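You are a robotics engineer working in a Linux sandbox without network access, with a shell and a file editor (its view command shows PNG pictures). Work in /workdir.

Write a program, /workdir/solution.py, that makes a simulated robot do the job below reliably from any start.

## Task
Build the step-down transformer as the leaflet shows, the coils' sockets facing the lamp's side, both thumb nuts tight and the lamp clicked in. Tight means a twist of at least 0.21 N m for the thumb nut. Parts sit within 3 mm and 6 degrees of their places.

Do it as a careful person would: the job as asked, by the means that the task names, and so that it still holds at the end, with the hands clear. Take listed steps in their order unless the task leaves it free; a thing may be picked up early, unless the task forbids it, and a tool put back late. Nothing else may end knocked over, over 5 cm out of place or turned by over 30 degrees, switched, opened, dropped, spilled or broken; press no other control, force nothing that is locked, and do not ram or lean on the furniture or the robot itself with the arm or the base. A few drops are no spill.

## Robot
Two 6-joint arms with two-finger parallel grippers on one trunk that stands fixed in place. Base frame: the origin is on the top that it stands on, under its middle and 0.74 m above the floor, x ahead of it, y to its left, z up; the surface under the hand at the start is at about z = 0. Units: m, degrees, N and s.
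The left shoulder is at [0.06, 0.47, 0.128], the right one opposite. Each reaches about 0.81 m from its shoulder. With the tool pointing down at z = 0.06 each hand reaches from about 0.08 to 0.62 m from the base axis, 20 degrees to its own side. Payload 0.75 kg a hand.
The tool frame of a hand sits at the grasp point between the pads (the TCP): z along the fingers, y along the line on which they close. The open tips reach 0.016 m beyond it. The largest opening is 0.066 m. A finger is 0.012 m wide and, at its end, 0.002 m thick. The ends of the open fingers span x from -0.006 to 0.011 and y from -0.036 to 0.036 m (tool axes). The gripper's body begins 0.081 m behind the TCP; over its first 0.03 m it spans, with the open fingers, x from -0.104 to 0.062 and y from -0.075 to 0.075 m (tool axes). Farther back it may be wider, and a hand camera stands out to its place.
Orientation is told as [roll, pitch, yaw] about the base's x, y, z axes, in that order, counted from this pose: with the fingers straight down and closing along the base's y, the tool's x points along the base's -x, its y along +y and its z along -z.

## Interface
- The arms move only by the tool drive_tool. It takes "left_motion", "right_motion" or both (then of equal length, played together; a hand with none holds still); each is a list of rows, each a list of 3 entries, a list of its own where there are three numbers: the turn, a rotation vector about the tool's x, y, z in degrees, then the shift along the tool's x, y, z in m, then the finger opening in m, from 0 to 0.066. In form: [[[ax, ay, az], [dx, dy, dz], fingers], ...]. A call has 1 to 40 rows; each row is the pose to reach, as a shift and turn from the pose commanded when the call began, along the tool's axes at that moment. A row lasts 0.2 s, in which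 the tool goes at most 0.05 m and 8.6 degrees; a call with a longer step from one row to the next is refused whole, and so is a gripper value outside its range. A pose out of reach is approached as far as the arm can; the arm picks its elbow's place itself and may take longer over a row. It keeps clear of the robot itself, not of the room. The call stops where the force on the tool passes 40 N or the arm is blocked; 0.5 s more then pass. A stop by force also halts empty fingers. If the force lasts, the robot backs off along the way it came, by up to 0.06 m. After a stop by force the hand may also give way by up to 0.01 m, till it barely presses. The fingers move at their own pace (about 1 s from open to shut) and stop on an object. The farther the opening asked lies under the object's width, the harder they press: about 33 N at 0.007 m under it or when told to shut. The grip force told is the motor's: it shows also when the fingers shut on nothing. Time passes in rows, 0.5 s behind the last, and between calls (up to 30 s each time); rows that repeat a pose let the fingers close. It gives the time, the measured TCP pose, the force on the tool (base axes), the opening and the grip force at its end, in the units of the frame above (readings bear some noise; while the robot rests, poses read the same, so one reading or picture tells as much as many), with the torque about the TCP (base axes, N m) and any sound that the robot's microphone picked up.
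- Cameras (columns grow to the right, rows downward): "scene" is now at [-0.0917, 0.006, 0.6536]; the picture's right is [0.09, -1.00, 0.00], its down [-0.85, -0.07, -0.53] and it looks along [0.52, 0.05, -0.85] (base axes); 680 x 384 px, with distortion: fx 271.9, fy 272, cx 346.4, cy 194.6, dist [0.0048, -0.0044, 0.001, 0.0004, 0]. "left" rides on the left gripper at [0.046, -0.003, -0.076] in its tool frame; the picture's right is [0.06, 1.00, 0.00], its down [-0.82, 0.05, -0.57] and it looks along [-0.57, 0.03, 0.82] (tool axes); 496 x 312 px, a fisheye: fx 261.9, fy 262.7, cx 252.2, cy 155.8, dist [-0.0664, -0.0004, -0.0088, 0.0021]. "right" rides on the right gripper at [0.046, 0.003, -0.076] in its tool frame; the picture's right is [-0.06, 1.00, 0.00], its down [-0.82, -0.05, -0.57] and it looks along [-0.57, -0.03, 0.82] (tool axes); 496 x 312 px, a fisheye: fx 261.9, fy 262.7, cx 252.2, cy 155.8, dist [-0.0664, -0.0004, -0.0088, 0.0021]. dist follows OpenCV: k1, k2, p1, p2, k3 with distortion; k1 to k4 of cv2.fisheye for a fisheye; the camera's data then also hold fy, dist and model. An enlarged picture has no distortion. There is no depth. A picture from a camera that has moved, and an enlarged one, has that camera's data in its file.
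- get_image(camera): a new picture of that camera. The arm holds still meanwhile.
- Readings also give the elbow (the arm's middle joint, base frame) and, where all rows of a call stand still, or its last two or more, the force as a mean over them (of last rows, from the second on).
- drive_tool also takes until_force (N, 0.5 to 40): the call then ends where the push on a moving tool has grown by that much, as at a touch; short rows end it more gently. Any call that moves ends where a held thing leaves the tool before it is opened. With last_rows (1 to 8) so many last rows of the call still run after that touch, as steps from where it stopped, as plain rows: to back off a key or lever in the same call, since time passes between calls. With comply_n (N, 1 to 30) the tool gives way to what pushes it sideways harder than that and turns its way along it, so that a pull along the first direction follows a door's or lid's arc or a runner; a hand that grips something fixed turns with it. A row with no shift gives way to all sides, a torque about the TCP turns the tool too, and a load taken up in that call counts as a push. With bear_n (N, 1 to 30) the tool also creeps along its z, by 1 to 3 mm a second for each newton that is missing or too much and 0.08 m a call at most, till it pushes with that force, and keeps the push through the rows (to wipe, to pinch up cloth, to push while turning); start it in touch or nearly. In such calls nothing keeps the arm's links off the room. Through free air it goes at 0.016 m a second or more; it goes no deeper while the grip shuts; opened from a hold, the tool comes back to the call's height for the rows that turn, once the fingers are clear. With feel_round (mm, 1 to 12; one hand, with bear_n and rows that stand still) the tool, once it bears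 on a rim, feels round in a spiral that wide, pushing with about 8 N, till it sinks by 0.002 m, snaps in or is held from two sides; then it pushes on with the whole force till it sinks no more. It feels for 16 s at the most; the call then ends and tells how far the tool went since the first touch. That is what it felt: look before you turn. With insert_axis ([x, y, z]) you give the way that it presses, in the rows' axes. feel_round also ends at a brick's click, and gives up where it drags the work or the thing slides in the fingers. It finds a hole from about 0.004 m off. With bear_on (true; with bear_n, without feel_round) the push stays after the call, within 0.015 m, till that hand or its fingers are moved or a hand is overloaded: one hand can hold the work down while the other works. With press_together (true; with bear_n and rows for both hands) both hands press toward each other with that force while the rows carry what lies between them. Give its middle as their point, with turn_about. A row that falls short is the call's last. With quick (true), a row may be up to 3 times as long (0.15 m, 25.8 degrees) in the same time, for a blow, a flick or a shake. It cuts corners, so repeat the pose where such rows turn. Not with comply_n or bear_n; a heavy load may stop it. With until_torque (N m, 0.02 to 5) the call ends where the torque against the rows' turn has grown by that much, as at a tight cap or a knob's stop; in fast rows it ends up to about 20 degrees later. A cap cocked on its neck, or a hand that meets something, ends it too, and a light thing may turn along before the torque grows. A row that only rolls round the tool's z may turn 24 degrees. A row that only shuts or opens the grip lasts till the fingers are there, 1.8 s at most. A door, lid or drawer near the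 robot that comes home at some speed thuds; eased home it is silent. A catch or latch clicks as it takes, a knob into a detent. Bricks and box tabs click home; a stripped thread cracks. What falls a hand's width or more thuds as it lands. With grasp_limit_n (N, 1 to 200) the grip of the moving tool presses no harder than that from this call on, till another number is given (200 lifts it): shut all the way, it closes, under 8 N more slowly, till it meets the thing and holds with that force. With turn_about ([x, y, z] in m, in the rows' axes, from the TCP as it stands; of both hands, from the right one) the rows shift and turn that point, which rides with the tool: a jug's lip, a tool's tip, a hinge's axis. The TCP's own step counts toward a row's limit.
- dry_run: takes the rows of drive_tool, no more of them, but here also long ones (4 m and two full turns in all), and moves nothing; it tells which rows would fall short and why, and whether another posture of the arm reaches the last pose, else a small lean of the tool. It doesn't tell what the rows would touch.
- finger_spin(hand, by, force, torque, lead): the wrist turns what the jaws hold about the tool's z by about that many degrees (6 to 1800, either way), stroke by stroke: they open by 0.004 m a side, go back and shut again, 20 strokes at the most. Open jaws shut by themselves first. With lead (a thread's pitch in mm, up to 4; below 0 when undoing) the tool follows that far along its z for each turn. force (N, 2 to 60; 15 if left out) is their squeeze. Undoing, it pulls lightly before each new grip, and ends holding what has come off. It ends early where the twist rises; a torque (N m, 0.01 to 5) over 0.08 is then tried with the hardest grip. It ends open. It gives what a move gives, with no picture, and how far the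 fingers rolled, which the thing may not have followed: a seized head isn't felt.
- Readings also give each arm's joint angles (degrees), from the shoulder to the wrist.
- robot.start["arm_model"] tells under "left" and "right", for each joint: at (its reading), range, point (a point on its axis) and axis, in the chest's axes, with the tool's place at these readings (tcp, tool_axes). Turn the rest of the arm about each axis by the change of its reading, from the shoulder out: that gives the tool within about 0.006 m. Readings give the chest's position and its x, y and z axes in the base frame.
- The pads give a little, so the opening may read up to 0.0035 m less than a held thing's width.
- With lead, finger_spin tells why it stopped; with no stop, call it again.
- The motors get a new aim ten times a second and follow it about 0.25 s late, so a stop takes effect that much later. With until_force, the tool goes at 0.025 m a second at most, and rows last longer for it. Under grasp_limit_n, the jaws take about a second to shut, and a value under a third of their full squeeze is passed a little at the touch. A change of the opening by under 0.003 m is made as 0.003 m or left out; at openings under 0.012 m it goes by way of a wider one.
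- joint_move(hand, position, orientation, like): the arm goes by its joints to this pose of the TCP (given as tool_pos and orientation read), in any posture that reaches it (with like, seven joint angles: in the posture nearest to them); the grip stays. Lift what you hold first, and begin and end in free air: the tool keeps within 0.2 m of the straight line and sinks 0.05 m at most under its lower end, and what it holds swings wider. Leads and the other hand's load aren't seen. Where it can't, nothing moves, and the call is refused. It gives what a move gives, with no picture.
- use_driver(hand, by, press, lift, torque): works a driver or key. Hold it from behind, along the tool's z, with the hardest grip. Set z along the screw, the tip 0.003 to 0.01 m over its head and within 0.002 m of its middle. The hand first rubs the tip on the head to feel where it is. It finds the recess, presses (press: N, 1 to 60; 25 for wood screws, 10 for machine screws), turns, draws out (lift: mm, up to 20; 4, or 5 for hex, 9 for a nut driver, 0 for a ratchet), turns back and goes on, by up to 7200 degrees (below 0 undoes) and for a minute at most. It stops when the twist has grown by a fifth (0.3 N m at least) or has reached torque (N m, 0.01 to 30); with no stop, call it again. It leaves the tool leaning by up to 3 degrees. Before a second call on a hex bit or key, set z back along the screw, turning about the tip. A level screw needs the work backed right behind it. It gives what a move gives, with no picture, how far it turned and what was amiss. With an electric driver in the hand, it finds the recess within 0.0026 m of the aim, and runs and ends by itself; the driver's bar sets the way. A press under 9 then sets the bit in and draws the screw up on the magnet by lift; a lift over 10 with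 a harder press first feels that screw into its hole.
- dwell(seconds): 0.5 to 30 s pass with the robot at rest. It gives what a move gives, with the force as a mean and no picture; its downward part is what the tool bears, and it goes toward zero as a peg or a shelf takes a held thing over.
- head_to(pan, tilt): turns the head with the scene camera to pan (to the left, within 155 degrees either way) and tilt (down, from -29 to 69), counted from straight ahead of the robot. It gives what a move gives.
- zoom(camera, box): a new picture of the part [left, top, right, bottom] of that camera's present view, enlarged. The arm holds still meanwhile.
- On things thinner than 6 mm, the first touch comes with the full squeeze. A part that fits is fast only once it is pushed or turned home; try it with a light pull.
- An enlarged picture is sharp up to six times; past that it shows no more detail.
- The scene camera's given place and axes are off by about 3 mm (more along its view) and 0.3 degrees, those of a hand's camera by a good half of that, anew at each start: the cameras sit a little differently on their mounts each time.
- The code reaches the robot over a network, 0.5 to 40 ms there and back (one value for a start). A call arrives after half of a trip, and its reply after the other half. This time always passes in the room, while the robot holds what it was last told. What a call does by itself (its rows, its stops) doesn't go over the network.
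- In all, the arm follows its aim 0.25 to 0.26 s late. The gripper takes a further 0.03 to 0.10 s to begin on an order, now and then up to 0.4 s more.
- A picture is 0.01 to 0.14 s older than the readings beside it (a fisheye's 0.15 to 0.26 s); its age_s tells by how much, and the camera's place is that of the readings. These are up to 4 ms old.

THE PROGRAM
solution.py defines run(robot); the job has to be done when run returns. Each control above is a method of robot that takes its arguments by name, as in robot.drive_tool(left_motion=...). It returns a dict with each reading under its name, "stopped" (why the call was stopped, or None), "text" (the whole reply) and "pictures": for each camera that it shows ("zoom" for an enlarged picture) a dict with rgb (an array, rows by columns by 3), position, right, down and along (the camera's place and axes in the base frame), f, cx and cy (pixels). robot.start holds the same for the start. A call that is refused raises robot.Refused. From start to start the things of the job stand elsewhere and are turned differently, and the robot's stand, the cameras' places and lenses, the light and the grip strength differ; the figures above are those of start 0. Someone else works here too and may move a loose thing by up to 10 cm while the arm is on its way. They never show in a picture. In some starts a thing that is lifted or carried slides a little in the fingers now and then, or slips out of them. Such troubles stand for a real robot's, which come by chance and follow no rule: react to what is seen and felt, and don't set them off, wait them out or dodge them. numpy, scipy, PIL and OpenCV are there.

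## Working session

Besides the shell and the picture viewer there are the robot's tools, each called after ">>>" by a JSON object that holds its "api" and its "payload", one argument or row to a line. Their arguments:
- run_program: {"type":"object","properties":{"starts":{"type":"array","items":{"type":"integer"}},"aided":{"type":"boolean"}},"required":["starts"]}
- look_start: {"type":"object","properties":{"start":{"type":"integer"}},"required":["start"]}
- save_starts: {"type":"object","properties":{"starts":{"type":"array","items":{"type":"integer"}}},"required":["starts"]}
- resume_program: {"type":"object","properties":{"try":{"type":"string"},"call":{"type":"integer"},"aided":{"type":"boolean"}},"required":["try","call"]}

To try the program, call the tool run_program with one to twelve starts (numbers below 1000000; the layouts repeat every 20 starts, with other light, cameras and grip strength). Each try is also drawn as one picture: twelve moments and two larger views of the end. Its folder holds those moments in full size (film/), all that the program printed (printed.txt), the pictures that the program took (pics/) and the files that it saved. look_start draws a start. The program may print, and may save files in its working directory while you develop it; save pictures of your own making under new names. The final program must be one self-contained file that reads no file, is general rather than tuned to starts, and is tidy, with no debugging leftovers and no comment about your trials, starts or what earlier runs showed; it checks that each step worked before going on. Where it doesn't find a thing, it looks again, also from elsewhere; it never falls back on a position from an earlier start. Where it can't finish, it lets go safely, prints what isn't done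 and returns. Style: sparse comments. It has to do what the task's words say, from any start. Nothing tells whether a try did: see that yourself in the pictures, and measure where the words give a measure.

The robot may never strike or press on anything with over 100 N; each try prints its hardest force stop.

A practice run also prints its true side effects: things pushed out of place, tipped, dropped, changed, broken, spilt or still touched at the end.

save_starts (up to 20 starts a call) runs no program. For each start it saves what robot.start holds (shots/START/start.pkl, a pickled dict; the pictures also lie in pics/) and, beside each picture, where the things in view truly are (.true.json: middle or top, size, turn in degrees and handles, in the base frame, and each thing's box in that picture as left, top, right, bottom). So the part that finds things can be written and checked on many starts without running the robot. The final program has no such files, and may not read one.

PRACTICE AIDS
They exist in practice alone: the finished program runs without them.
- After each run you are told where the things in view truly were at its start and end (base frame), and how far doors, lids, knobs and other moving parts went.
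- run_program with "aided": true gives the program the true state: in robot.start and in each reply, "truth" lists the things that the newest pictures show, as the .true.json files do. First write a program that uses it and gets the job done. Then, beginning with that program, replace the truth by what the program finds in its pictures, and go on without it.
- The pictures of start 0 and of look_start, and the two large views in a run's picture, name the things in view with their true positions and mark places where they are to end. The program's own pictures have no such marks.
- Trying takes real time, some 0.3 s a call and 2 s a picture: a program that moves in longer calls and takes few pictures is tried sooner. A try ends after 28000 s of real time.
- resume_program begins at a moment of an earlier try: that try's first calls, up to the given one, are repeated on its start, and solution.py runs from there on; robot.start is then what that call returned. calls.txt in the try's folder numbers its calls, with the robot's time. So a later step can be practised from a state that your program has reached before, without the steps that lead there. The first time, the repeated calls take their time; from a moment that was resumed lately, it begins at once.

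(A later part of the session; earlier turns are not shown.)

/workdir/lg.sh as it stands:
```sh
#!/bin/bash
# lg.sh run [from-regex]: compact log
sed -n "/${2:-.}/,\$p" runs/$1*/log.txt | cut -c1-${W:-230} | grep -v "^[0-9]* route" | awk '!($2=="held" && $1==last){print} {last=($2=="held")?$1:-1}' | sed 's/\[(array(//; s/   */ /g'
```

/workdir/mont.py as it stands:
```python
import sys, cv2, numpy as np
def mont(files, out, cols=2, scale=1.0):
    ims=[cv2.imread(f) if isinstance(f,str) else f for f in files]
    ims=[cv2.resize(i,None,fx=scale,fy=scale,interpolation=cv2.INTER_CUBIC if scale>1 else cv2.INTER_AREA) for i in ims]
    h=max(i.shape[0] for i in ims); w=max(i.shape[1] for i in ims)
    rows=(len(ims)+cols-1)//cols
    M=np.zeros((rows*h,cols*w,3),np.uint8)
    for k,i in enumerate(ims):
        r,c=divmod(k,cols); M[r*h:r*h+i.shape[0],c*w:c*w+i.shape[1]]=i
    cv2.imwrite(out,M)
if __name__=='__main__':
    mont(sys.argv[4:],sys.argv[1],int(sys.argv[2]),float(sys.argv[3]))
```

```bash
cd /workdir && cat src/d_kin.py src/e_arm.py; cat t_plan.py recview.py z_dev.py e0.py build.py
```

```text
# ---------------------------------------------------------------- the arm's geometry

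UPPER_ARM, FOREARM, HAND = np.array([0.0595, 0, 0.3]), 0.3, 0.1998
LINKS = np.array([[0, 0, 0], [0, 0, 0], UPPER_ARM, [0, 0, FOREARM], [0, 0, 0], [0, 0, 0]])
AXES = np.array([Z, Y, Y, Z, Y, Z])
LOWEST = np.array([-150, -100, 19, -125, 8, -173]) * DEG
HIGHEST = np.array([150, 68, 170, 125, 123, 173]) * DEG
DOWN = np.diag([-1.0, 1, -1])


def chain(shoulder, q):
    """The frames behind the six joints, and the tool's."""
    T, frames = shift(*shoulder), []
    for link, axis, angle in zip(LINKS, AXES, q):
        T = T @ pose(rot(axis * angle), link)
        frames.append(T)
    return frames + [T @ shift(z=HAND)]


def joints_for(shoulder, T):
    """The joint angles that put the tool at T, for one pose or many; NaN where it is too far."""
    w = T[..., :3, 3] - HAND * T[..., :3, 2] - shoulder
    out, up, upper = np.hypot(w[..., 0], w[..., 1]), w[..., 2], norm(UPPER_ARM)
    bend = (out ** 2 + up ** 2 - upper ** 2 - FOREARM ** 2) / (2 * upper * FOREARM)
    bend, offset = np.arccos(np.where(np.abs(bend) < 1, bend, np.nan)), np.arctan2(UPPER_ARM[0], UPPER_ARM[2])
    lean = np.arctan2(out, up) - np.arctan2(FOREARM * np.sin(bend), upper + FOREARM * np.cos(bend))
    swing = np.arctan2(w[..., 1], w[..., 0])
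    c, s, cp, sp = (f(a)[..., None] for a in (swing, lean + bend) for f in (np.cos, np.sin))
    ahead, y = c * T[..., 0, :3] + s * T[..., 1, :3], c * T[..., 1, :3] - s * T[..., 0, :3]
    x, z = cp * ahead - sp * T[..., 2, :3], sp * ahead + cp * T[..., 2, :3]
    return np.stack([swing, lean - offset, bend + offset, np.arctan2(y[..., 2], x[..., 2]),
                     np.arccos(np.clip(z[..., 2], -1, 1)), np.arctan2(z[..., 1], -z[..., 0])], -1)


def strain(q):
    """A cost that grows toward the ends of the joints' ranges, and is infinite close to them."""
    spare = np.nan_to_num(np.minimum(q - LOWEST, HIGHEST - q), nan=-1) / DEG
    cost = (np.clip(1 - spare / (15, 12, 24, 40, 20, 25), 0, 1) ** 2).sum(-1)
    return np.where((spare > (3, 3, 6, 8, 4, 8)).all(-1), 2 * cost, np.inf)


# ---------------------------------------------------------------- driving an arm

OPEN = 0.066
PARKED = np.array([0, -30, 107, 0, 103, 0]) * DEG
# How far off the joints' zeros, the shoulder's place and the camera's seat may be.
ARM_ERRORS = np.r_[np.array([0.6, 0.6, 0.6, 2.5, 2.5, 4]) * DEG, np.array([8, 5, 2, 1.5, 1.5, 3]) * MM, [0.25 * DEG] * 3]
GIVE = np.array([0.25, 0.23, 0.22, 0.6, 0.55, 1.0]) * DEG  # for each N m
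FINGERS, PIECES = {1: finger_shape(), -1: mirrored(finger_shape())}, link_shapes()


class Trouble(Exception):
    """A step did not go as it should."""


class Link:
    """The robot's controls, and its newest readings."""

    def __init__(self, robot):
        self.robot, self.now = robot, dict(robot.start)

    def __call__(self, control, **args):
        try:
            reply = getattr(self.robot, control)(**args)
        except self.robot.Refused as refusal:
            raise Trouble(f'{control} was refused: {refusal}')
        self.now.update(reply)
        return reply


class Arm:
    """An arm whose joints read a little off, sag and stick. Its poses are the true ones, as far as they are known."""

    def __init__(self, link, side):
        self.link, self.side = link, side
        self.sign = 1 if side == 'left' else -1
        self.shoulder = np.array([0.06, 0.47 * self.sign, 0.128])
        self.senses = np.array([-self.sign, 1, 1, -self.sign, 1, -self.sign])
        self.errors, self.sightings, self.drift = np.zeros(15), [], np.zeros(3)
        self.aim, self.aim_known, self.slack, self.gap = self.told(), False, np.zeros(6), OPEN
        self.part = self.grasp = self.grip = None
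        self.free_gap, self.clicked, self.mishaps = OPEN, False, []
        self.mount = inv(self.told()) @ View(link.now['pictures'][side]).T

    def read(self, what):
        return self.link.now[f'{self.side}_{what}']

    def told(self):
        R = Rotation.from_euler('xyz', self.read('orientation'), degrees=True).as_matrix()
        return pose(R @ DOWN, self.read('tool_pos'))

    def joints(self):
        rounded = np.delete(self.read('joint angles'), 2) * DEG * self.senses
        exact = joints_for(self.shoulder, self.told())
        return exact if (np.abs(exact - rounded) < 2 * DEG).all() else rounded

    def frames(self, q, errors=None):
        errors = self.errors if errors is None else errors
        return chain(self.shoulder + errors[6:9], q + errors[:6])

    def tool(self, q=None):
        return self.frames(self.joints() if q is None else q)[-1]

    def camera(self, q, errors=None):
        errors = self.errors if errors is None else errors
        return self.frames(q, errors)[-1] @ self.mount @ twist(errors[9:])

    def fingers(self, tool, gap):
        return [(FINGERS[i], tool @ shift(y=i * gap / 2)) for i in SIGNS]

    def body(self, q=None, gap=None):
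        """The arm's (shape, pose), the fingers first."""
        frames = self.frames(self.joints() if q is None else q)
        gap = self.read('finger_gap') if gap is None else gap
        return self.fingers(frames[-1], gap) + [(shape, frames[i]) for i, shape in PIECES.items()]

    def solve(self, T):
        """The joint readings at which the tool is truly at T; NaN where it can't be."""
        q = joints_for(self.shoulder + self.errors[6:9], T) - self.errors[:6]
        return np.where(((q > LOWEST) & (q < HIGHEST)).all(-1, keepdims=True), q, np.nan)

    def learn(self, eye, cov):
        """Takes in where the camera was seen to be, and reckons the arm's errors anew."""
        def misses(x):
            gaps = [white @ offset_of(inv(seen) @ self.camera(q, x * ARM_ERRORS)) for q, seen, white in self.sightings]
            return np.concatenate(gaps + [x])

        white = np.linalg.inv(np.linalg.cholesky(cov + np.diag([0.4 * MM] * 3 + [0.1 * DEG] * 3) ** 2))
        self.sightings.append((self.joints(), eye, white))
        self.errors = least_squares(misses, self.errors / ARM_ERRORS, loss='soft_l1', f_scale=2).x * ARM_ERRORS

    def lead(self, q):
        """How far the command has to be ahead of each joint: against gravity, and either way against friction."""
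        frames = chain(self.shoulder, q)
        elbow, wrist, tcp = ((frames[i][:3, 3] - self.shoulder) @ frames[0][:3, 0] for i in (2, 4, 6))
        sag = np.array([0, -0.57 - 3 * elbow, -0.52, 0, -1.6 * (tcp - wrist), 0])
        play = np.array([0.22, 0.4 + 1.3 * abs(elbow), 0.45, 0.15, 0.13, 0.3])
        return sag * DEG, play * DEG

    def drive(self, rows, **options):
        """Plays rows of (turn, shift). Tells whether they ended at a torque that was asked for."""
        motion = [[(np.array(r) / DEG).tolist(), np.array(p, float).tolist(), float(self.gap)] for r, p in rows]
        reply = self.link('drive_tool', **{f'{self.side}_motion': motion}, **options)
        self.aim = self.aim @ pose(rot(rows[-1][0]), rows[-1][1])
        self.clicked |= any(sound in str(reply.get('heard')) for sound in ('click', 'snap'))
        stop = reply['stopped'] or ('out of reach' if 'out of reach' in reply['text'] else '')
        if stop:
            self.aim, self.aim_known = self.told(), False
            if 'until_torque' not in options or 'torque grew' not in stop:
                raise Trouble(f'the {self.side} arm was stopped: {stop}')
        return bool(stop)

    def roll(self, angle, step, **options):
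        n = int(abs(angle) / step - 1e-6) + 1
        return self.drive([(Z * angle * (i + 1) / n, (0, 0, 0)) for i in range(n)], **options)

    def send(self, commands, **options):
        """Plays commanded joint angles as rows."""
        poses = [self.aim]
        for command in commands:
            last = poses[-1]
            way = gap_to(last, chain(self.shoulder, command)[-1])
            n = int(max(norm(way[:3]) / 0.045, norm(way[3:]) / (8 * DEG))) + 1
            poses += [nudge(last, way * (i + 1) / n) for i in range(n)]
        for i in range(1, len(poses), 20):
            steps = [inv(self.aim) @ T for T in poses[i:i + 20]]
            self.drive([(rotvec(T), T[:3, 3]) for T in steps], **options)

    def follow(self, path, step=0.03, rest=1, free=True, **options):
        """Goes through the joint waypoints, no faster than 'step' a row. In free air it learns how the arm trails."""
        path = [self.joints()] + list(path)
        Q = np.vstack([np.linspace(a, b, int(np.abs(b - a).max() / DEG) + 1, endpoint=False) for a, b in zip(path, path[1:])] + path[-1:])
        tools = [chain(self.shoulder, q)[-1] for q in Q]
        moves = np.array([gap_to(a, b) for a, b in zip(tools, tools[1:])])
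        rows = np.maximum(np.linalg.norm(moves[:, :3], axis=1) / step, np.linalg.norm(moves[:, 3:], axis=1) / min(step * 5, 6 * DEG))
        rows = np.r_[0, np.cumsum(rows + 1e-6)]
        Q = np.column_stack([np.interp(np.linspace(0, rows[-1], int(rows[-1]) + 2), rows, joint) for joint in Q.T])
        commands, way, reached = [], np.zeros(6), Q[0]
        for q in Q[1:]:
            moving = np.abs(q - reached) > 0.1 * DEG
            way, reached = np.where(moving, np.sign(q - reached), way), np.where(moving, q, reached)
            sag, play = self.lead(q)
            commands.append(q + sag + self.slack + way * play)
        self.send(commands + commands[-1:] * rest, **options)
        if free:
            self.trail(commands[-1], way, 0.5)

    def trail(self, command, way, gain):
        sag, play = self.lead(self.joints())
        lag = command - self.joints() - sag
        self.slack = np.where(way != 0, self.slack + gain * (lag - way * play - self.slack),
                              np.clip(self.slack, lag - play, lag + play))

    def jump(self, q):
        """Goes to q by an absolute command, after which the commanded pose is known again."""
        T = chain(self.shoulder, q + self.lead(q)[0] + self.slack)[-1]
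        angles = Rotation.from_matrix(T[:3, :3] @ DOWN).as_euler('xyz', degrees=True)
        like = np.insert(q * self.senses / DEG, 2, 0)
        self.link('joint_move', hand=self.side, position=T[:3, 3].tolist(), orientation=angles.tolist(), like=like.tolist())
        self.aim, self.aim_known = T, True

    def line(self, T, start=None):
        """Joint waypoints on the straight way to the tool pose T."""
        start = self.tool() if start is None else start
        way = gap_to(start, T)
        n = int(max(norm(way[:3]) / 0.008, norm(way[3:]) / (3 * DEG))) + 1
        path = self.solve(np.array([nudge(start, way * (i + 1) / n) for i in range(n)]))
        if np.isnan(path).any():
            raise Trouble(f'the {self.side} arm does not reach that far')
        return list(path)

    def settle(self, T, within=0.8 * MM, angle=0.5 * DEG, tries=6):
        """Corrects the command joint by joint till the tool rests at T. Tells whether it does."""
        goal = self.line(T)[-1]
        sag, play = self.lead(goal)
        for left in range(tries, -1, -1):
            miss = gap_to(self.tool(), T)
            note('settle', miss / U)  #D
            if norm(miss[:2]) < within and abs(miss[2]) < 1.6 * within and norm(miss[3:]) < angle:
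                return True
            if norm(miss[:3]) > 0.012:
                raise Trouble(f'something is in the way of the {self.side} hand')
            if left:
                behind = goal - self.joints()
                way = np.sign(behind) * (np.abs(behind) > np.array([0.04, 0.05, 0.06, 0.12, 0.12, 0.15]) * DEG)
                command = goal + sag + self.slack + way * play
                self.send([command])
                self.trail(command, way, 0.7)
        return False

    def bear(self, T, point, force):
        """Aims at T, and so far beyond it that the soft joints press the point with this force."""
        q = self.line(T)[-1]
        torques = np.array([F[:3, :3] @ axis @ np.cross(point - F[:3, 3], force) for F, axis in zip(self.frames(q), AXES)])
        sag, play = self.lead(q)
        self.send([q + sag + self.slack + GIVE * torques + play * np.tanh(torques / 0.5)])

    def open(self, gap):
        self.gap = gap
        self.drive([((0, 0, 0), (0, 0, 0))])

    def shut(self):
        """Tells the width between the fingers."""
        self.gap = 0.0
        self.drive([((0, 0, 0), (0, 0, 0))])
        return self.read('finger_gap')
from t_survey import *
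src=open('z_dev.py').read(); exec(src[src.index('def describe'):src.index('def record')],dev.__dict__)
HOME={'core':shift(0,.015,.016),'red coil':shift(-.035,.015,.036),'blue coil':shift(.035,.015,.036),'yoke':shift(0,.015,.092),'clamp bar':shift(0,.015,.112),'left thumb nut':shift(-.082,.015,.122),'right thumb nut':shift(.082,.015,.122),'lamp':shift(.06,-.037,.0164)}
def setup(i):
    r,w=world(i); tr=r.truth; nuts=sorted([t for t in tr if t['name']=='thumb nut'],key=lambda t:-t['centre'][1])
    for t in tr:
        n=NAMES.get(t['name'],t['name']); T=true_T(t)
        if n=='thumb nut': n=('left' if t is nuts[0] else 'right')+' thumb nut'
        if n=='lamp': T=T@w.things[n].rests[0][0]
        if n=='leaflet': T=T@shift(y=-0.095)
        w.things[n].T=T
    if w.foot.T is None: w.foot.T=flat(.295,.05,-np.pi/2); w.things['leaflet'].T=flat(.48,0.02,-np.pi/2)
    return r,w
if __name__=='__main__':
  v='-v' in sys.argv
  if not v: dev.note=lambda *a:None
  for i in [int(a) for a in sys.argv[1:] if a!='-v']:
    r,w=setup(i); line=f'{i:2d}'; t0=time.time()
    for n,H in HOME.items():
        p=w.things[n]; allowed=[g.T[2,2]<-0.999 for g in p.grasps] if 'nut' in n else None; line+=f' | {n[:3]}'
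        for k in range(3):
            try: m,final,c=plan(w,p,w.foot.T@H,allowed)
            except Trouble as e: line+=' FAIL'; break
            if v: print(n,final,'%.1f'%c,dev.describe(m))
            g=p.grasps[m.g]; tl=[np.degrees(np.arccos(np.clip(-(s.choice(m.g)[0]@g.T)[2,2],-1,1))) for s in(m.start,m.end)]
            line+=f' {m.arm.side[0].upper()}{c:.1f}'+('/%.0f'%max(tl) if max(tl)>1 else ''); p.T=m.end.choice(m.g)[0]
            if final: break
        p.T=w.foot.T@H
    print(line,'%.0fs'%(time.time()-t0),flush=True)
from dev import *
from replay import load
def world_of(path):
    s=pickle.load(open(path,'rb'))
    class Shim: start=s['start']
    w=World(Shim()); w.link.now.update(s['now']); vars(w).update(s['w'])
    for n,d in s['th'].items(): vars(w.things[n]).update(d)
    for a,d in zip(w.arms,s['ar']): vars(a).update(d); a.part=w.things.get(d['part'])
    return w
def view_of(w,rec,i):
    for c,a,r in rec[:i+1]: w.link.now.update(r)
    v=View(r['pictures']['zoom']); arm={x.side:x for x in w.arms}.get(a['camera'])
    v.eye=arm.camera(arm.joints()) if arm else v.T@twist(w.scene_error); v.table=w.tables.get(a['camera']); return v
def bundle(make,d,free,views,Ts,sig_t=0.002,sig_r=0.003,iters=(6,4,3,2.5,2.5,2.5),sig=2.0,hiders=None):
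    d=dict(d); d0=dict(d); Ts=list(Ts); X0=np.zeros(6*len(views))
    for reach in iters:
        s=make(d); sv=[make({**d,k:d[k]+0.01}) for k in free]; n=len(free)+6*len(views); Js=[];O=[];S=[];W=[]
        for i,(v,T) in enumerate(zip(views,Ts)):
            E=v.eye; tc=inv(E)@T; eye=inv(tc)[:3,3]
            P,D,w,cnt=s.outline(eye,4*norm(eye)/v.f); C=apply(tc,P); uv=v.project(C); al=v.project(C+1e-4*D@tc[:3,:3].T)-uv
            ok=np.flatnonzero(v.inside(uv)&(w>0)); ok=ok[unhidden(P[ok],eye,s,T,v.hiders)]; nr=unit(al[ok])[:,::-1]*(1,-1); uv=uv[ok]
            J=np.zeros((len(ok),n))
            for j,q in enumerate(sv): J[:,j]=((v.project(apply(tc,q.outline(eye,0,cnt)[0][ok]))-uv)*nr).sum(1)/0.01
            for j in range(6): J[:,len(free)+6*i+j]=((v.project(apply(inv(E)@nudge(T,1e-6*np.eye(6)[j]),P[ok]))-uv)*nr).sum(1)/1e-6
            o,st=v.edges_across(uv,nr,reach); Js.append(J);O.append(o);S.append(st);W.append(w[ok])
        J,O,S,W=(np.concatenate(m) for m in(Js,O,S,W)); pr=np.diag(np.r_[np.full(len(free),sig),np.tile([sig_t]*3+[sig_r]*3,len(views))]**-2.); x0=np.r_[[d[k]-d0[k] for k in free],X0]
        dx=np.zeros(n); r=np.arange(len(J))
        for wd in np.geomspace(reach/2,0.7,8):
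            tr=S/(1+((O-(J@dx)[:,None])/wd)**2)**2; pk=tr.argmax(1); w=W*tr[r,pk]/(2*wd)**2; H=J.T@(J*w[:,None])+pr
            dx=np.linalg.solve(H,J.T@(w*O[r,pk])-pr@x0)
        for j,k in enumerate(free): d[k]+=dx[j]
        X0=X0+dx[len(free):]; Ts=[nudge(T,dx[len(free)+6*i:][:6]) for i,T in enumerate(Ts)]
    sd=np.sqrt(np.diag(np.linalg.inv(H)))
    print(' '.join('%s=%.2f(%.2f)'%(k,d[k],sd[j]) for j,k in enumerate(free)))
    return d,Ts
import pickle, time, traceback
U=np.array([MM]*3+[DEG]*3); U12=np.r_[U,U]
np.set_printoptions(precision=1,suppress=True,linewidth=200)
DEV=dict(calls=0,log=None,n=0,t0=time.time())
def note(*a):
    if DEV['log'] is None: DEV['log']=open('log.txt','w')
    print(DEV['calls'],*[fmt(x) for x in a],file=DEV['log'],flush=True)
def fmt(x):
    if isinstance(x,float): return '%.2f'%x
    if isinstance(x,np.ndarray) and x.ndim==1: return '['+' '.join(('%.1f'%v).replace('-0.0','0.0').replace('.0','') for v in x)+']'
    if isinstance(x,(list,tuple)): return '('+' '.join(str(fmt(v)) for v in x)+')'
    return x
def overlay(view,eye,things,hiders=(),scale=1,gamma=0.7):
    im=(255*(view.rgb[:,:,::-1]/255.)**gamma).astype('u1'); im=cv2.resize(im,None,fx=scale,fy=scale,interpolation=cv2.INTER_CUBIC)
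    for s,T in things:
        P,uv,n,w=seen_edges(view,eye,s,T,list(things)+list(hiders))
        if not len(P): continue
        off,st=view.edges_across(uv,n,2.5); hit=(st*(abs(off)<1.2)).max(1)
        for p,h in zip(uv,hit):
            q=((p+0.5)*scale-0.5)*8
            cv2.circle(im,(int(q[0]),int(q[1])),7,(0,255,0) if h>0.4 else (255,0,255),-1,cv2.LINE_AA,3)
    return im
def snap(tag,view,things,eye=None,hiders=None):
    DEV['n']+=1; im=overlay(view,view.eye if eye is None else eye,things,view.hiders if hiders is None else hiders)
    name='s%03d_%d_%s'%(DEV['n'],DEV['calls'],tag.replace(' ','_')); cv2.putText(im,name,(3,14),0,0.5,(255,255,0)); cv2.imwrite(name+'.jpg',im,[1,88])
def describe(m):
    g=m.part.grasps[m.g]; out=f'{m.arm.side} g{m.g} at{g.T[:3,3]/MM} y{g.T[:3,1]} z{g.T[:3,2]}'
    for s in(m.start,m.end):
        k=s.cost[:,m.g].argmin(); out+=f' | c{s.cost[k,m.g]:.1f} gap{s.gap[k,m.g]/MM:.0f} p{s.poses[k][:3,3]/MM} q{np.round(s.q[0,k,m.g]/DEG).astype(int)}'
    return out
def record(control,a,r):
    if DEV.get('replay'): return
    DEV['recorded']=DEV.get('recorded',0)+1
    r=dict(r); r['pictures']={k:dict(v,rgb=cv2.imencode('.png',np.asarray(v['rgb']))[1]) for k,v in (r.get('pictures') or {}).items()}
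    with open('rec.pkl','ab') as f: pickle.dump((control,a,r),f)
_init=Link.__init__
def _started(self,robot):
    _init(self,robot); record('start',{},robot.start)
Link.__init__=_started
_call=Link.__call__
def _counted(self,control,**a):
    try: r=_call(self,control,**a)
    except Trouble: note('REFUSED',control,a); raise
    DEV['calls']+=1; record(control,a,r)
    if r.get('stopped'): note('STOPPED',control,r['stopped'])
    extra=[l for l in r.get('text','').split('\n') if l and not l.startswith(('t:','left','right','chest','head','stops so far','stopped in')) and 'times; it has' not in l]
    if extra: note('TEXT',control,' / '.join(extra)[:700])
    if 'truth' in r: DEV.setdefault('truth',{}).update({t['name']+(str(i) if 'nut' in t['name'] else ''):t for i,t in enumerate(r['truth'])}); DEV['last']=r['truth']
    return r
Link.__call__=_counted
def truth(name):
    key={'core':'horseshoe core','yoke':'core yoke','lamp':'plug-in lamp','foot':'transformer foot'}.get(name,'thumb nut' if 'nut' in name else name)
    return [(np.array(t['centre'])/MM,t['yaw'],t['tilt']) for t in DEV.get('last',[]) if t['name']==key]
def lite(w):
    th={n:{k:v for k,v in vars(t).items() if k in('T','built','fallen','last','score','done')} for n,t in w.things.items()}
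    ar=[dict({k:v for k,v in vars(a).items() if k not in('link','part','grasp')},part=a.part and a.part.name,grasp=a.grasp and [(n,p.grasps.index(a.grasp)) for n,p in w.things.items() if 'grasps' in vars(p) and a.grasp in p.grasps][0]) for a in w.arms]
    return th,ar
def cased(kind):
    f=getattr(World,kind)
    def g(w,*a,**k):
        if not DEV.get('bench'):
            th,ar=lite(w); args=[('arm',x.side) if isinstance(x,Arm) else ('thing',x.name) if isinstance(x,Thing) else ('v',x) for x in a]
            with open('cases.pkl','ab') as o: pickle.dump(dict(kind=kind,args=args,k=k,th=th,ar=ar,w={n:getattr(w,n) for n in('scene_error','tables')},i=getattr(w.link.robot,'i',None) if DEV.get('replay') else DEV.get('recorded',0),calls=DEV['calls']),o)
        return f(w,*a,**k)
    setattr(World,kind,g)
for _k in('sight_part','sight_held','sight_seated','confirm','check_foot'): cased(_k)
def checkpoint(w,tag='',move=None):
    if DEV.get('replay'): return
    note('CHECKPOINT',tag,'t=%.0f real=%.0f'%(w.link.now['t'],time.time()-DEV['t0']))
    th,ar=lite(w)
    pickle.dump(dict(th=th,ar=ar,w={k:getattr(w,k) for k in('scene_error','tables','lenses')},start=DEV.setdefault('start',w.link.robot.start),now=w.link.now,move=move and (move.arm.side,move.part.name,move.end.choice(move.g)),calls=DEV['calls']),open('state_%d.pkl'%DEV['calls'],'wb'))
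def resumed(robot,path):
    s=pickle.load(open(path,'rb'))
    class Shim: start=s['start']
    w=World(Shim()); DEV['start']=s['start']; w.link.robot=robot; w.link.now.update(s['now']); w.link.now.update(robot.start); vars(w).update(s['w']); DEV['calls']=s['calls']
    for n,d in s['th'].items(): vars(w.things[n]).update(d)
    for a,d in zip(w.arms,s['ar']): vars(a).update(d); a.part=w.things.get(d['part']); g=d.get('grasp'); a.grasp=None if g is None else a.part.grasps[g] if isinstance(g,int) else w.things[g[0]].grasps[g[1]]
    if s.get('move'):
        side,name,choice=s['move']
        class M:
            arm=w.arms[side=='right']; part=w.things[name]; g=0
            class end: pass
        M.end.choice=staticmethod(lambda g:choice); DEV['move']=M
    return w
_run=run
def run(robot):
    DEV['strict']=9
    try: _run(robot)
    except Exception: note(traceback.format_exc()); print('CRASH')
import glob,sys
def build(main,dev=True,out='solution.py'):
    s=''.join(open(f).read() for f in sorted(glob.glob('src/[a-y]_*.py')))
    if not dev: s=''.join(l for l in s.splitlines(True) if not l.rstrip().endswith('#D'))
    for m in main: s+='\n'+open(m).read()
    open(out,'w').write(s)
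if __name__=='__main__':
    a=sys.argv[1:]
    if a[:1]==['final']: build([],False)
    else: build(a)
```

```bash
cd /workdir && cat src/a_geom.py src/b_shapes.py
```

```text
import heapq
import itertools
from functools import cached_property

import cv2
import numpy as np
from scipy.optimize import least_squares
from scipy.spatial import ConvexHull
from scipy.spatial.transform import Rotation

MM = 0.001
DEG = np.pi / 180
X, Y, Z = np.eye(3)


# ---------------------------------------------------------------- poses

def pose(R=None, p=(0, 0, 0)):
    T = np.eye(4)
    if R is not None:
        T[:3, :3] = R
    T[:3, 3] = p
    return T


def rot(v):
    return cv2.Rodrigues(np.asarray(v, float))[0]


def rotvec(R):
    return Rotation.from_matrix(R[:3, :3]).as_rotvec()


def shift(x=0.0, y=0.0, z=0.0):
    return pose(None, (x, y, z))


def turn(axis, angle):
    return pose(rot(np.asarray(axis, float) * angle))


def flat(x, y, yaw, z=0.0):
    return pose(rot(Z * yaw), (x, y, z))


def twist(v):
    return pose(rot(v[3:6]), v[:3])


def offset_of(T):
    return np.r_[T[:3, 3], rotvec(T)]


def inv(T):
    return pose(T[:3, :3].T, -T[:3, :3].T @ T[:3, 3])


def nudge(T, v):
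    """T shifted by v[:3] and turned about its own origin by v[3:], both in the outer axes."""
    return pose(rot(v[3:6]) @ T[:3, :3], T[:3, 3] + v[:3])


def gap_to(A, B):
    """The nudge that takes A to B."""
    return np.r_[B[:3, 3] - A[:3, 3], rotvec(B[:3, :3] @ A[:3, :3].T)]


def apply(T, P):
    return np.asarray(P, float) @ T[:3, :3].T + T[:3, 3]


def yaw_of(T):
    return np.arctan2(T[1, 0], T[0, 0])


def wrap(a, period=2 * np.pi):
    return (a + period / 2) % period - period / 2


def norm(v):
    return float(np.linalg.norm(v))


def unit(v):
    return v / np.maximum(np.linalg.norm(v, axis=-1, keepdims=True), 1e-12)


# ---------------------------------------------------------------- shapes

class Shape:
    """Edges that show in a picture, and convex solids that hide them. Built in mm, kept in m.

    paint(x, y, z) names the colour of a spot, and pad is the room to be kept round the shape."""

    def __init__(self, name, paint=None, spacing=5, pad=0):
        self.name, self.paint, self.spacing, self.pad = name, paint, spacing * MM, pad * MM
        self.lines, self.rings, self.cones, self.solids, self.hulls = [], [], [], [], []

    def line(self, a, b, weight=1.0):
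        self.lines.append((np.array(a, float) * MM, np.array(b, float) * MM, weight))

    def loop(self, points, weight=1.0):
        for a, b in zip(points, points[1:] + points[:1]):
            self.line(a, b, weight)

    def rect(self, hx, hy, z, at=(0, 0), weight=1.0):
        self.loop([(at[0] + i * hx, at[1] + j * hy, z) for i, j in ((-1, -1), (1, -1), (1, 1), (-1, 1))], weight)

    def uprights(self, hx, hy, z0, z1, at=(0, 0), weight=1.0):
        for i, j in itertools.product((-1, 1), repeat=2):
            x, y = at[0] + i * hx, at[1] + j * hy
            self.line((x, y, z0), (x, y, z1), weight)

    def ring(self, r, z, at=(0, 0), weight=1.0):
        self.rings.append((np.array([at[0], at[1], z]) * MM, r * MM, weight))

    def solid(self, points):
        points = np.array(points, float) * MM
        hull = ConvexHull(points)
        self.solids.append(np.unique(np.round(hull.equations, 7), axis=0))
        self.hulls.append(points[hull.vertices])

    def block(self, xs, ys, zs):
        self.solid(list(itertools.product(xs, ys, zs)))

    def round(self, profile, at=(0, 0), weight=1.0):
        """A convex turned body from (radius, height) pairs."""
        for (r0, z0), (r1, z1) in zip(profile, profile[1:]):
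            if weight:
                self.cones.append((np.array(at) * MM, r0 * MM, z0 * MM, r1 * MM, z1 * MM, weight))
        around = np.arange(16) * np.pi / 8
        self.solid([(at[0] + r * np.cos(a), at[1] + r * np.sin(a), z) for r, z in profile for a in around])

    def outline(self, eye, step, counts=None):
        """Points along the edges as seen from the eye, with their directions and weights."""
        lines = list(self.lines)
        for at, r0, z0, r1, z1, weight in self.cones:
            off = eye[:2] - at
            reach = (r0 + (r1 - r0) * (eye[2] - z0) / (z1 - z0)) / max(norm(off), 1e-9)
            for side in (-1, 1):
                a = np.arctan2(off[1], off[0]) + side * np.arccos(np.clip(reach, -1, 1))
                d = np.array([np.cos(a), np.sin(a)])
                lines.append((np.r_[at + r0 * d, z0], np.r_[at + r1 * d, z1], weight * (abs(reach) < 0.95)))
        if counts is None:
            counts = [max(1, int(norm(b - a) / step)) for a, b, _ in lines]
            counts += [max(12, int(2 * np.pi * r / step)) for _, r, _ in self.rings]
        P, D, W = [], [], []
        for (a, b, weight), n in zip(lines, counts):
            P.append(a + (np.arange(n)[:, None] + 1) / (n + 1) * (b - a))
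            D.append(np.tile(unit(b - a), (n, 1)))
            W.append(np.full(n, weight))
        for (c, r, weight), n in zip(self.rings, counts[len(lines):]):
            a = np.arange(n) * 2 * np.pi / n
            P.append(c + r * np.c_[np.cos(a), np.sin(a), 0 * a])
            D.append(np.c_[-np.sin(a), np.cos(a), 0 * a])
            W.append(np.full(n, weight))
        return np.vstack(P), np.vstack(D), np.concatenate(W), counts

    @cached_property
    def corners(self):
        return np.vstack(self.hulls)

    @cached_property
    def bounds(self):
        return self.corners.min(0), self.corners.max(0)

    @cached_property
    def centre(self):
        return sum(self.bounds) / 2

    @cached_property
    def radius(self):
        return np.linalg.norm(self.corners - self.centre, axis=1).max()

    @cached_property
    def skin(self):
        """Points spread over the surface."""
        rims, faces = [], []
        for points in self.hulls:
            for a, b, c in points[ConvexHull(points).simplices]:
                n = int(max(norm(a - b), norm(b - c), norm(c - a)) / self.spacing * 1.5) + 1
                i, j = (m.ravel() for m in np.mgrid[:n + 1, :n + 1])
                P = a + np.outer(i / n, b - a) + np.outer(j / n, c - a)
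                rims.append(P[(i + j <= n) & (i * j * (n - i - j) == 0)])
                faces.append(P[(i + j < n) & (i * j > 0)])
        P = np.vstack([self.corners] + rims + faces)
        P = P[np.unique(np.floor(P / self.spacing + 0.37).astype(int), axis=0, return_index=True)[1]]
        return P[self.distance(P) > -0.3 * MM]

    @cached_property
    def spots(self):
        """Surface points whose colour is known, and those colours."""
        P = self.skin[np.random.default_rng(0).permutation(len(self.skin))]
        paints = np.array([self.paint(*p / MM) or '' for p in P])
        return P[paints != ''][:400], paints[paints != ''][:400]

    def distance(self, P):
        """A lower bound of each point's distance from the solids; below 0 inside."""
        return np.min([(P @ s[:, :3].T + s[:, 3]).max(1) for s in self.solids], axis=0)

    def hides(self, P, eye, skin=0.25 * MM):
        """Which of the points lie behind one of the solids, as seen from the eye."""
        hidden = np.zeros(len(P), bool)
        ray, to_centre = P - eye, self.centre - eye
        t = np.clip(ray @ to_centre / (ray * ray).sum(1), 0, 1)
        near = np.flatnonzero(np.linalg.norm(t[:, None] * ray - to_centre, axis=1) < self.radius)
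        for planes in self.solids if len(near) else ():
            at_eye = planes[:, :3] @ eye + planes[:, 3] + skin
            if at_eye.max() < 0.012:
                continue
            at_point = P[near] @ planes[:, :3].T + planes[:, 3] + skin
            rate = at_eye - at_point
            t = -at_point / np.where(np.abs(rate) < 1e-12, 1e-12, rate)
            enter = np.where(rate < 0, t, 0).max(1)
            leave = np.where(rate >= 0, t, 1).min(1)
            hidden[near] |= np.maximum(enter, 0) < np.minimum(leave, 1)
        return hidden


def room(moving, still, enough=0.03):
    """The least gap between two lists of (shape, pose), told up to 'enough'."""
    least = enough
    for shape, T in moving:
        centre = apply(T, shape.centre)
        for other, S in still:
            pad, (low, high) = shape.pad + other.pad, other.bounds
            c = (centre - S[:3, 3]) @ S[:3, :3]
            if norm(c - np.clip(c, low, high)) - shape.radius - pad < least:
                P = apply(inv(S) @ T, shape.skin)
                P = P[((P > low - least - pad) & (P < high + least + pad)).all(1)]
                if len(P):
                    least = min(least, other.distance(P).min() - pad)
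    return least


# The foot's x runs to the right and its y away from the lamp's side; so do the parts' once they are built in.
PLATE_TOP, ROW_Y, POST_X, POST_TOP, STUD_TOP = 16, 15, 82, 112, 132
SOCKET, SOCKET_TOP = (60, -37), 27
SIGNS = (-1, 1)


def foot_shape():
    def paint(x, y, z):
        if abs(x + 35) < 58 and abs(y + 41) < 14:
            return 'pale' if abs(x + 35) < 52 and abs(y + 41) < 8 else None
        return 'teal' if z < 29 and np.hypot(x - SOCKET[0], y - SOCKET[1]) > 18 else None

    s, h = Shape('foot', paint), PLATE_TOP
    s.rect(106, 56, h, weight=0.25)
    for z, i in itertools.product((6, 12), SIGNS):
        s.line((i * 110, -56, z), (i * 110, 56, z))
        s.line((-106, i * 60, z), (106, i * 60, z))
    s.solid([(i * x, j * y, z) for i in SIGNS for j in SIGNS for x, y, z in
             ((106, 56, h), (110, 56, 12), (106, 60, 12), (110, 56, 6), (106, 60, 6), (106, 56, 0))])
    s.rect(55.1, 11.1, h + 0.2, (-35, -40.9))
    for hx, hy, z, weight in ((52, 17, 28, 1), (52, 17, h, 0.6), (45.5, 10.5, 26, 1), (47.5, 12.5, 28, 0.3)):
        s.rect(hx, hy, z, (0, ROW_Y), weight)
    for i in SIGNS:
        wall = ((6.5, h), (6.5, 28), (2, 28), (0, 26), (0, h))
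        s.solid([(i * (45.5 + d), ROW_Y + y, z) for y in (-17, 17) for d, z in wall])
        s.solid([(x, ROW_Y + i * (10.5 + d), z) for x in (-45.5, 45.5) for d, z in wall])
        at = (i * POST_X, ROW_Y)
        hexagon = [(at[0] + 8 * np.cos(a), ROW_Y + 8 * np.sin(a)) for a in np.arange(6) * np.pi / 3]
        for x, y in hexagon:
            s.line((x, y, h + 8), (x, y, POST_TOP - 1))
        s.loop([(x, y, POST_TOP - 1) for x, y in hexagon])
        s.solid([(x, y, z) for x, y in hexagon for z in (h, POST_TOP - 1)])
        s.round([(4, POST_TOP - 1), (4, STUD_TOP - 2), (3, STUD_TOP)], at)
        s.ring(3, STUD_TOP, at, 0.7)
    s.ring(9.25, SOCKET_TOP, SOCKET)
    s.ring(15.4, SOCKET_TOP - 1, SOCKET)
    s.ring(15.4, h, SOCKET, 0.7)
    for a in np.arange(10) * np.pi / 5:
        s.solid([(SOCKET[0] + r * np.cos(b), SOCKET[1] + r * np.sin(b), z) for b in (a, a + np.pi / 5)
                 for r, z in ((9.7, h), (9.7, SOCKET_TOP), (15.4, h), (15.4, SOCKET_TOP - 1))])
    return s


def core_shape():
    s = Shape('core', lambda x, y, z: 'steel')
    half = [(45, 0), (45, 75.5), (25, 75.5), (25, 20)]
    profile = half + [(-x, z) for x, z in half[::-1]]
    for y in (-10, 10):
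        s.loop([(x, y, z) for x, z in profile])
    for x, z in profile:
        s.line((x, -10, z), (x, 10, z))
    s.block((-45, 45), (-10, 10), (0, 20))
    for i in SIGNS:
        s.block((i * 25, i * 45), (-10, 10), (0, 75.5))
    return s


def coil_shape(colour):
    s = Shape(colour + ' coil', lambda x, y, z: colour if abs(z - 25) > 19 else 'copper' if y > -20 else None)
    for z, i in itertools.product((0, 50), SIGNS):
        down = 1 if z else -1
        lip = [(d, z - down * depth) for d, depth in ((25, 5), (25, 0), (12.6, 0), (10.6, 2), (10.6, 5))]
        s.solid([(i * d, y, h) for y in (-25, 25) for d, h in lip])
        s.solid([(x, i * d, h) for x in (-25, 25) for d, h in lip])
        s.line((i * 23.4, -18, z - down * 5), (i * 23.4, 18, z - down * 5))
    for z, down in ((0, -1), (50, 1)):
        s.rect(25, 25, z)
        s.rect(25, 25, z - down * 5)
        s.uprights(25, 25, z, z - down * 5)
        s.rect(10.6, 10.6, z - down * 2)
        s.rect(12.6, 12.6, z, weight=0.3)
        s.line((-18, 23.4, z - down * 5), (18, 23.4, z - down * 5))
    s.solid([(i * x, j * y, z) for i in SIGNS for j in SIGNS for x, y in ((23.4, 20), (20, 23.4)) for z in (5, 45)])
    s.loop([(-15.1, -25.2, 26.8), (15.1, -25.2, 26.8), (15.1, -25.2, 43.1), (-15.1, -25.2, 43.1)])
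    return s


def bar_shape(name, hx, hy, height, colour):
    s = Shape(name, lambda x, y, z: colour)
    s.rect(hx, hy, 0)
    s.rect(hx, hy, height)
    s.uprights(hx, hy, 0, height)
    s.block((-hx, hx), (-hy, hy), (0, height))
    return s


def clamp_shape():
    s = bar_shape('clamp bar', 100, 12, 10, 'alloy')
    for i, z in itertools.product(SIGNS, (0, 10)):
        s.ring(4.75, z, (i * POST_X, 0))
    return s


def nut_shape(name):
    s = Shape(name, lambda x, y, z: 'black', spacing=3)
    s.round([(14.9, 5.9), (14.9, 17)], weight=0.4)
    s.round([(9.5, 0), (9.5, 5)], weight=0.6)
    s.round([(13.9, 5), (14.9, 5.9), (14.9, 17), (13.9, 18)], weight=0)
    for r, z, weight in ((14.9, 5.9, 0.8), (14.9, 17, 0.8), (13.9, 18, 0.4), (4.37, 18, 1.5), (4.37, 0, 1.5), (9.5, 0, 0.4)):
        s.ring(r, z, weight=weight)
    return s


def lamp_shape():
    s = Shape('lamp', lambda x, y, z: 'yellow' if z > 29 else 'black' if 11 < z < 27 else None, spacing=3)
    s.round([(8, 0), (9, 1.1), (9, 10.5)])
    s.round([(11.9, 10.5), (13.35, 12), (13.35, 26.6), (11.9, 28)])
    s.round([(12.4, 28), (12.4, 35), (8.85, 41), (0.5, 43)])
    for r, z, weight in ((8, 0, 0.4), (9, 1.1, 0.5), (9, 10.5, 1), (11.9, 10.5, 0.4), (13.35, 12, 0.7), (13.35, 26.6, 0.5),
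                         (12.4, 28, 1), (8.85, 41, 0.5)):
        s.ring(r, z, weight=weight)
    return s


def leaflet_shape():
    """A board that leans back on a stand; its origin is under the middle of its lower edge."""
    def at(x, up):
        return x, up * np.sin(31 * DEG), 3 + up * np.cos(31 * DEG)

    def paint(x, y, z):
        if y < 0.6 * z + 1:
            return 'black' if 78 < x < 192 and 15 < z < 68 else 'pale'

    s = Shape('leaflet', paint, spacing=15, pad=6)
    corners = [at(-210, 0), at(210, 0), at(210, 301), at(-210, 301)]
    s.loop(corners)
    s.loop([at(74, 12), at(196, 12), at(196, 78), at(74, 78)])
    for x, up in zip((-202, -67.5, 67.5, 202), (8, 95, 183, 271)):
        s.line(at(x, 8), at(x, 271), 0.3)
        s.line(at(-202, up), at(202, up), 0.3)
    s.solid(corners + [(x, y, 0) for x in (-210, 210) for y in (2, 193)])
    return s


def trunk_shapes():
    """The mast and the two shoulders, with their poses."""
    mast = Shape('mast', spacing=12, pad=8)
    mast.round([(54, 0), (54, 15), (44, 60)], weight=0)
    mast.solid([(x + 21 * np.cos(a), 21 * np.sin(a), z) for x, z in ((0, 30), (-170, 600)) for a in np.arange(8) * np.pi / 4])
    base = Shape('shoulder', spacing=12, pad=3)
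    plate = ((108, 44), (45, 108), (-40, 108), (-85, 64), (-200, 64))
    base.solid([(x, i * y, z) for x, y in plate for i in SIGNS for z in (0, 20)])
    base.round([(72, 20), (66, 85), (30, 150)], weight=0)
    base.block((-195, -50), (-48, 48), (0, 65))
    return [(mast, np.eye(4))] + [(base, shift(0.06, i * 0.47)) for i in SIGNS]


def guard_shapes():
    """The domes over the shoulders that the robot keeps its hands out of, with their poses."""
    dome = Shape('guard', spacing=30)
    dome.round([(131 * np.cos(a * DEG), 131 * np.sin(a * DEG)) for a in (0, 15, 30, 45, 60, 80)], weight=0)
    return [(dome, shift(0.06, i * 0.47)) for i in SIGNS]


def finger_shape():
    """Its origin is on the pad's face at the TCP, and its y points outward."""
    s = Shape('finger', spacing=4)
    s.solid([(x, y, 16) for x in (-6, 7) for y in (0, 2.5)] + [(x, 0, z) for x in (-19, 20) for z in (-42, -60)]
            + [(x, y, z) for x in (-12, 21) for y, z in ((23, -45), (25, -60))])
    s.block((-22, 22), (0, 27), (-81, -58))
    s.block((0, 25), (20, 33), (-81, -52))
    return s


def mirrored(shape):
    s = Shape(shape.name, spacing=shape.spacing / MM)
    for points in shape.hulls:
        s.solid(points * (1, -1, 1) / MM)
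    return s


def link_shapes():
    """The arm's pieces, by the frame that carries them."""
    boxes = {6: [((-24, 24), (-75, 75), (-108, -80)), ((-106, -58), (-22, 22), (-135, -81)),
                 ((-60, -20), (-14, 14), (-128, -104)), ((24, 62), (-11, 11), (-100, -74)),
                 ((-24, 24), (-26, 26), (-165, -105))],
             4: [((-22, 22), (-32, 32), (-20, 40))],
             3: [((-24, 24), (-38, 38), (-105, 20))],
             2: [((-22, 22), (-30, 30), (-25, 200))],
             1: [((-22, 22), (-32, 32), (40, 300)), ((-22, 85), (-32, 32), (275, 325))]}
    shapes = {}
    for frame, blocks in boxes.items():
        shapes[frame] = Shape('arm', spacing=9 if frame == 6 else 14, pad=3 if frame == 6 else 6)
        for block in blocks:
            shapes[frame].block(*block)
    return shapes
```

```bash
cd /workdir && cat dev.py t_survey.py | head -80; ./lg.sh 026_start11 | tail -40 | cut -c1-260; ls runs/026_start11 | head -40
```

```text
import glob, pickle, time, sys
for f in sorted(glob.glob('src/[a-y]_*.py')): exec(compile(open(f).read(),f,'exec'))
from mont import mont
np.set_printoptions(precision=2,suppress=True,linewidth=170)
U=np.array([MM]*3+[DEG]*3)
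def overlay(view,eye,things,hiders=(),scale=1,gamma=0.7):
    im=(255*(view.rgb[:,:,::-1]/255.)**gamma).astype('u1'); im=cv2.resize(im,None,fx=scale,fy=scale,interpolation=cv2.INTER_CUBIC)
    for s,T in things:
        P,uv,n,w=seen_edges(view,eye,s,T,list(things)+list(hiders))
        if not len(P): continue
        off,st=view.edges_across(uv,n,2.5); hit=(st*(abs(off)<1.2)).max(1)
        for p,h in zip(uv,hit):
            q=((p+0.5)*scale-0.5)*8
            cv2.circle(im,(int(q[0]),int(q[1])),7,(0,255,0) if h>0.4 else (255,0,255),-1,cv2.LINE_AA,3)
    return im
def tool_of(st,h): return pose(Rotation.from_euler('xyz',st[h+'_orientation'],degrees=True).as_matrix()@DOWN,st[h+'_tool_pos'])
def q_of(st,h):
    q=np.delete(st[h+'_joint angles'],2)*DEG
    return q*[-1,1,1,-1,1,-1] if h=='left' else q
U12=np.r_[U,U]
def note(*a): print('   #',*[('%.2f'%x if isinstance(x,float) else x) for x in a])
DEV={}
from fake import *
import dev
NAMES={'horseshoe core':'core','core yoke':'yoke','plug-in lamp':'lamp','transformer foot':'foot'}
def world(i):
    r=FakeRobot(i); w=World(r); w.link.now.update(r.parked()); w.lenses['scene']=r.M['native']; return r,w
if __name__=='__main__':
  quiet='-v' not in sys.argv
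  for i in [int(a) for a in sys.argv[1:] if a!='-v']:
    LOG=[]
    if quiet: dev.note=lambda *a: LOG.append(a)
    t0=time.time(); r,w=world(i); ok=w.find_foot(); wide=w.look(); w.find_leaflet(wide); out=[]
    for th in list(w.things.values())[2:]:
        wide.hiders=w.hiders(); n=r.n; w.search(th,wide); out.append((th,r.n-n,LOG[-1][-1] if LOG else 0))
    tf=[t for t in r.truth if t['name']=='transformer foot']; G=true_T(tf[0])@inv(w.foot.T) if tf else np.eye(4)
    line=f'{i:2d} {time.time()-t0:4.1f}s foot {ok} '
    L=[t for t in r.truth if t['name']=='leaflet']
    if L: g=inv(true_T(L[0]))@G@w.things['leaflet'].T; line+='leaf(%.0f %.0f %.1f)'%(g[0,3]/MM,g[1,3]/MM,yaw_of(g)/DEG)
    for th,n,sc in out:
        if th.T is None: line+=f' | {th.name} MISSING {sc:.2f}'; continue
        T=G@th.T; c=[t for t in r.truth if NAMES.get(t['name'],t['name']) in (th.name,th.name.split(' ',1)[-1])]
        t=min(c,key=lambda t:norm(t['centre']-th.middle(T))); d=norm(t['centre']-th.middle(T))/MM
        y=np.arctan2(T[1,2],T[0,2]) if th.name=='lamp' else yaw_of(T); per=360 if th.name=='lamp' or 'coil' in th.name else 180
        e=0 if 'nut' in th.name else wrap(y/DEG-t['yaw'],per); up=abs(T[2,2]-(th.name!='lamp'))<0.1
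        line+=f" | {th.name[:3]} {sc:.2f}"+(f' x{n}' if n>1 else '')+(f' BAD {d:.0f} {e:.0f} {T[2,2]:.0f}' if d>3 or abs(e)>4 or not up else '')
    print(line,flush=True)
    v=View({**r.M['wide'],'rgb':r.M['big'],'f':r.M['f'],'cx':r.M['c'][0],'cy':r.M['c'][1]}); v.eye=wide.eye
    if not quiet:
        im=overlay(v,v.eye,[(t.shape,t.T) for t in w.things.values() if t.T is not None])
        for h in w.trunk+w.arms[0].body()+w.arms[1].body():
            cv2.drawContours(im,cv2.findContours(v.cover([h]),cv2.RETR_LIST,cv2.CHAIN_APPROX_NONE)[0],-1,(0,200,255),2)
        cv2.imwrite('tmp/a.png',cv2.resize(im,None,fx=0.6,fy=0.6,interpolation=cv2.INTER_AREA))
85 confirm blue coil 0.68 [0 0 0 0 0 0] (([164 -77 25] 146.00 0))
86 confirm lamp 0.82 [0 0 0 0 0 0] (([381 -101 14] -16.00 90))
87 confirm core 0.82 [0 0.1 0 0 0 0] (([132 122 10] -140.00 90))
88 confirm left thumb nut 0.84 [0 0 0 0 0 0] (([444 -82 9] -160.00 0) ([163 -166 9] 96.00 0))
89 confirm right thumb nut 0.77 [0 0 0 0 0 0] (([444 -82 9] -160.00 0) ([163 -166 9] 96.00 0))
89 TROUBLE no hand can bring the core to its place
89 CHECKPOINT trouble t=119 real=156
90 check foot (0.87 995.45) [0 0 0] ()
92 confirm blue coil 0.68 [0 0 0 0 0 0] (([164 -77 25] 146.00 0))
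93 confirm lamp 0.81 [0 0 0 0 0 0.1] (([381 -101 14] -16.00 90))
94 confirm core 0.83 [0 0 0 0 0 0] (([132 122 10] -140.00 90))
95 confirm left thumb nut 0.84 [0 0 0 0 0 0] (([444 -82 9] -160.00 0) ([163 -166 9] 96.00 0))
96 confirm right thumb nut 0.78 [0 0 0 0 0 0] (([444 -82 9] -160.00 0) ([163 -166 9] 96.00 0))
96 TROUBLE no hand can bring the core to its place
96 CHECKPOINT trouble t=119 real=164
97 check foot (0.86 995.45) [0 0 0] ()
99 confirm blue coil 0.68 [0 0 0 0 0 0] (([164 -77 25] 146.00 0))
100 confirm lamp 0.82 [0 0 0 0 0 -0.1] (([381 -101 14] -16.00 90))
101 confirm core 0.82 [0 0 0 0 0 0] (([132 122 10] -140.00 90))
102 confirm left thumb nut 0.82 [0 0 0 0 0 0] (([444 -82 9] -160.00 0) ([163 -166 9] 96.00 0))
103 confirm right thumb nut 0.77 [0 0 0 0 0 0] (([444 -82 9] -160.00 0) ([163 -166 9] 96.00 0))
103 TROUBLE no hand can bring the core to its place
103 CHECKPOINT trouble t=119 real=174
104 check foot (0.86 995.45) [0 0 0] ()
106 confirm blue coil 0.68 [0 0 0 0 0 0] (([164 -77 25] 146.00 0))
107 confirm lamp 0.82 [0 0 0 0 0 0.1] (([381 -101 14] -16.00 90))
108 confirm core 0.82 [0 0 0 0 0 0] (([132 122 10] -140.00 90))
109 confirm left thumb nut 0.83 [0 0.1 0 0 0 0] (([444 -82 9] -160.00 0) ([163 -166 9] 96.00 0))
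110 confirm right thumb nut 0.78 [0 0 0 0 0 0] (([444 -82 9] -160.00 0) ([163 -166 9] 96.00 0))
110 TROUBLE no hand can bring the core to its place
110 CHECKPOINT trouble t=119 real=183
111 check foot (0.86 995.45) [0 0 0] ()
113 confirm blue coil 0.68 [0 0 0 0 0 0] (([164 -77 25] 146.00 0))
114 confirm lamp 0.82 [0 0 0 0 0 0] (([381 -101 14] -16.00 90))
115 confirm core 0.82 [0 0 0 0 0 0] (([132 122 10] -140.00 90))
116 confirm left thumb nut 0.83 [0 0 0 0 0 0] (([444 -82 9] -160.00 0) ([163 -166 9] 96.00 0))
117 confirm right thumb nut 0.77 [0 0 0 0 0 0] (([444 -82 9] -160.00 0) ([163 -166 9] 96.00 0))
117 TROUBLE no hand can bring the core to its place
117 CHECKPOINT trouble t=119 real=192
117 CHECKPOINT END t=119 real=192
calls.txt
cases.pkl
film
film.png
log.txt
pics
printed.txt
rec.pkl
s001_28_sight.jpg
s002_31_sight.jpg
s003_33_sight.jpg
s004_36_sight.jpg
s005_38_sight.jpg
s006_40_sight.jpg
s007_44_sight.jpg
s008_47_sight.jpg
s009_49_sight.jpg
s010_51_sight.jpg
s011_53_sight.jpg
s012_55_sight.jpg
s013_67_core.jpg
s014_72_held_core.jpg
s015_72_held_core.jpg
s016_72_held_core.jpg
s017_72_held_core.jpg
solution.py
state_103.pkl
state_110.pkl
state_117.pkl
state_57.pkl
state_72.pkl
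state_73.pkl
state_82.pkl
state_89.pkl
state_96.pkl
```

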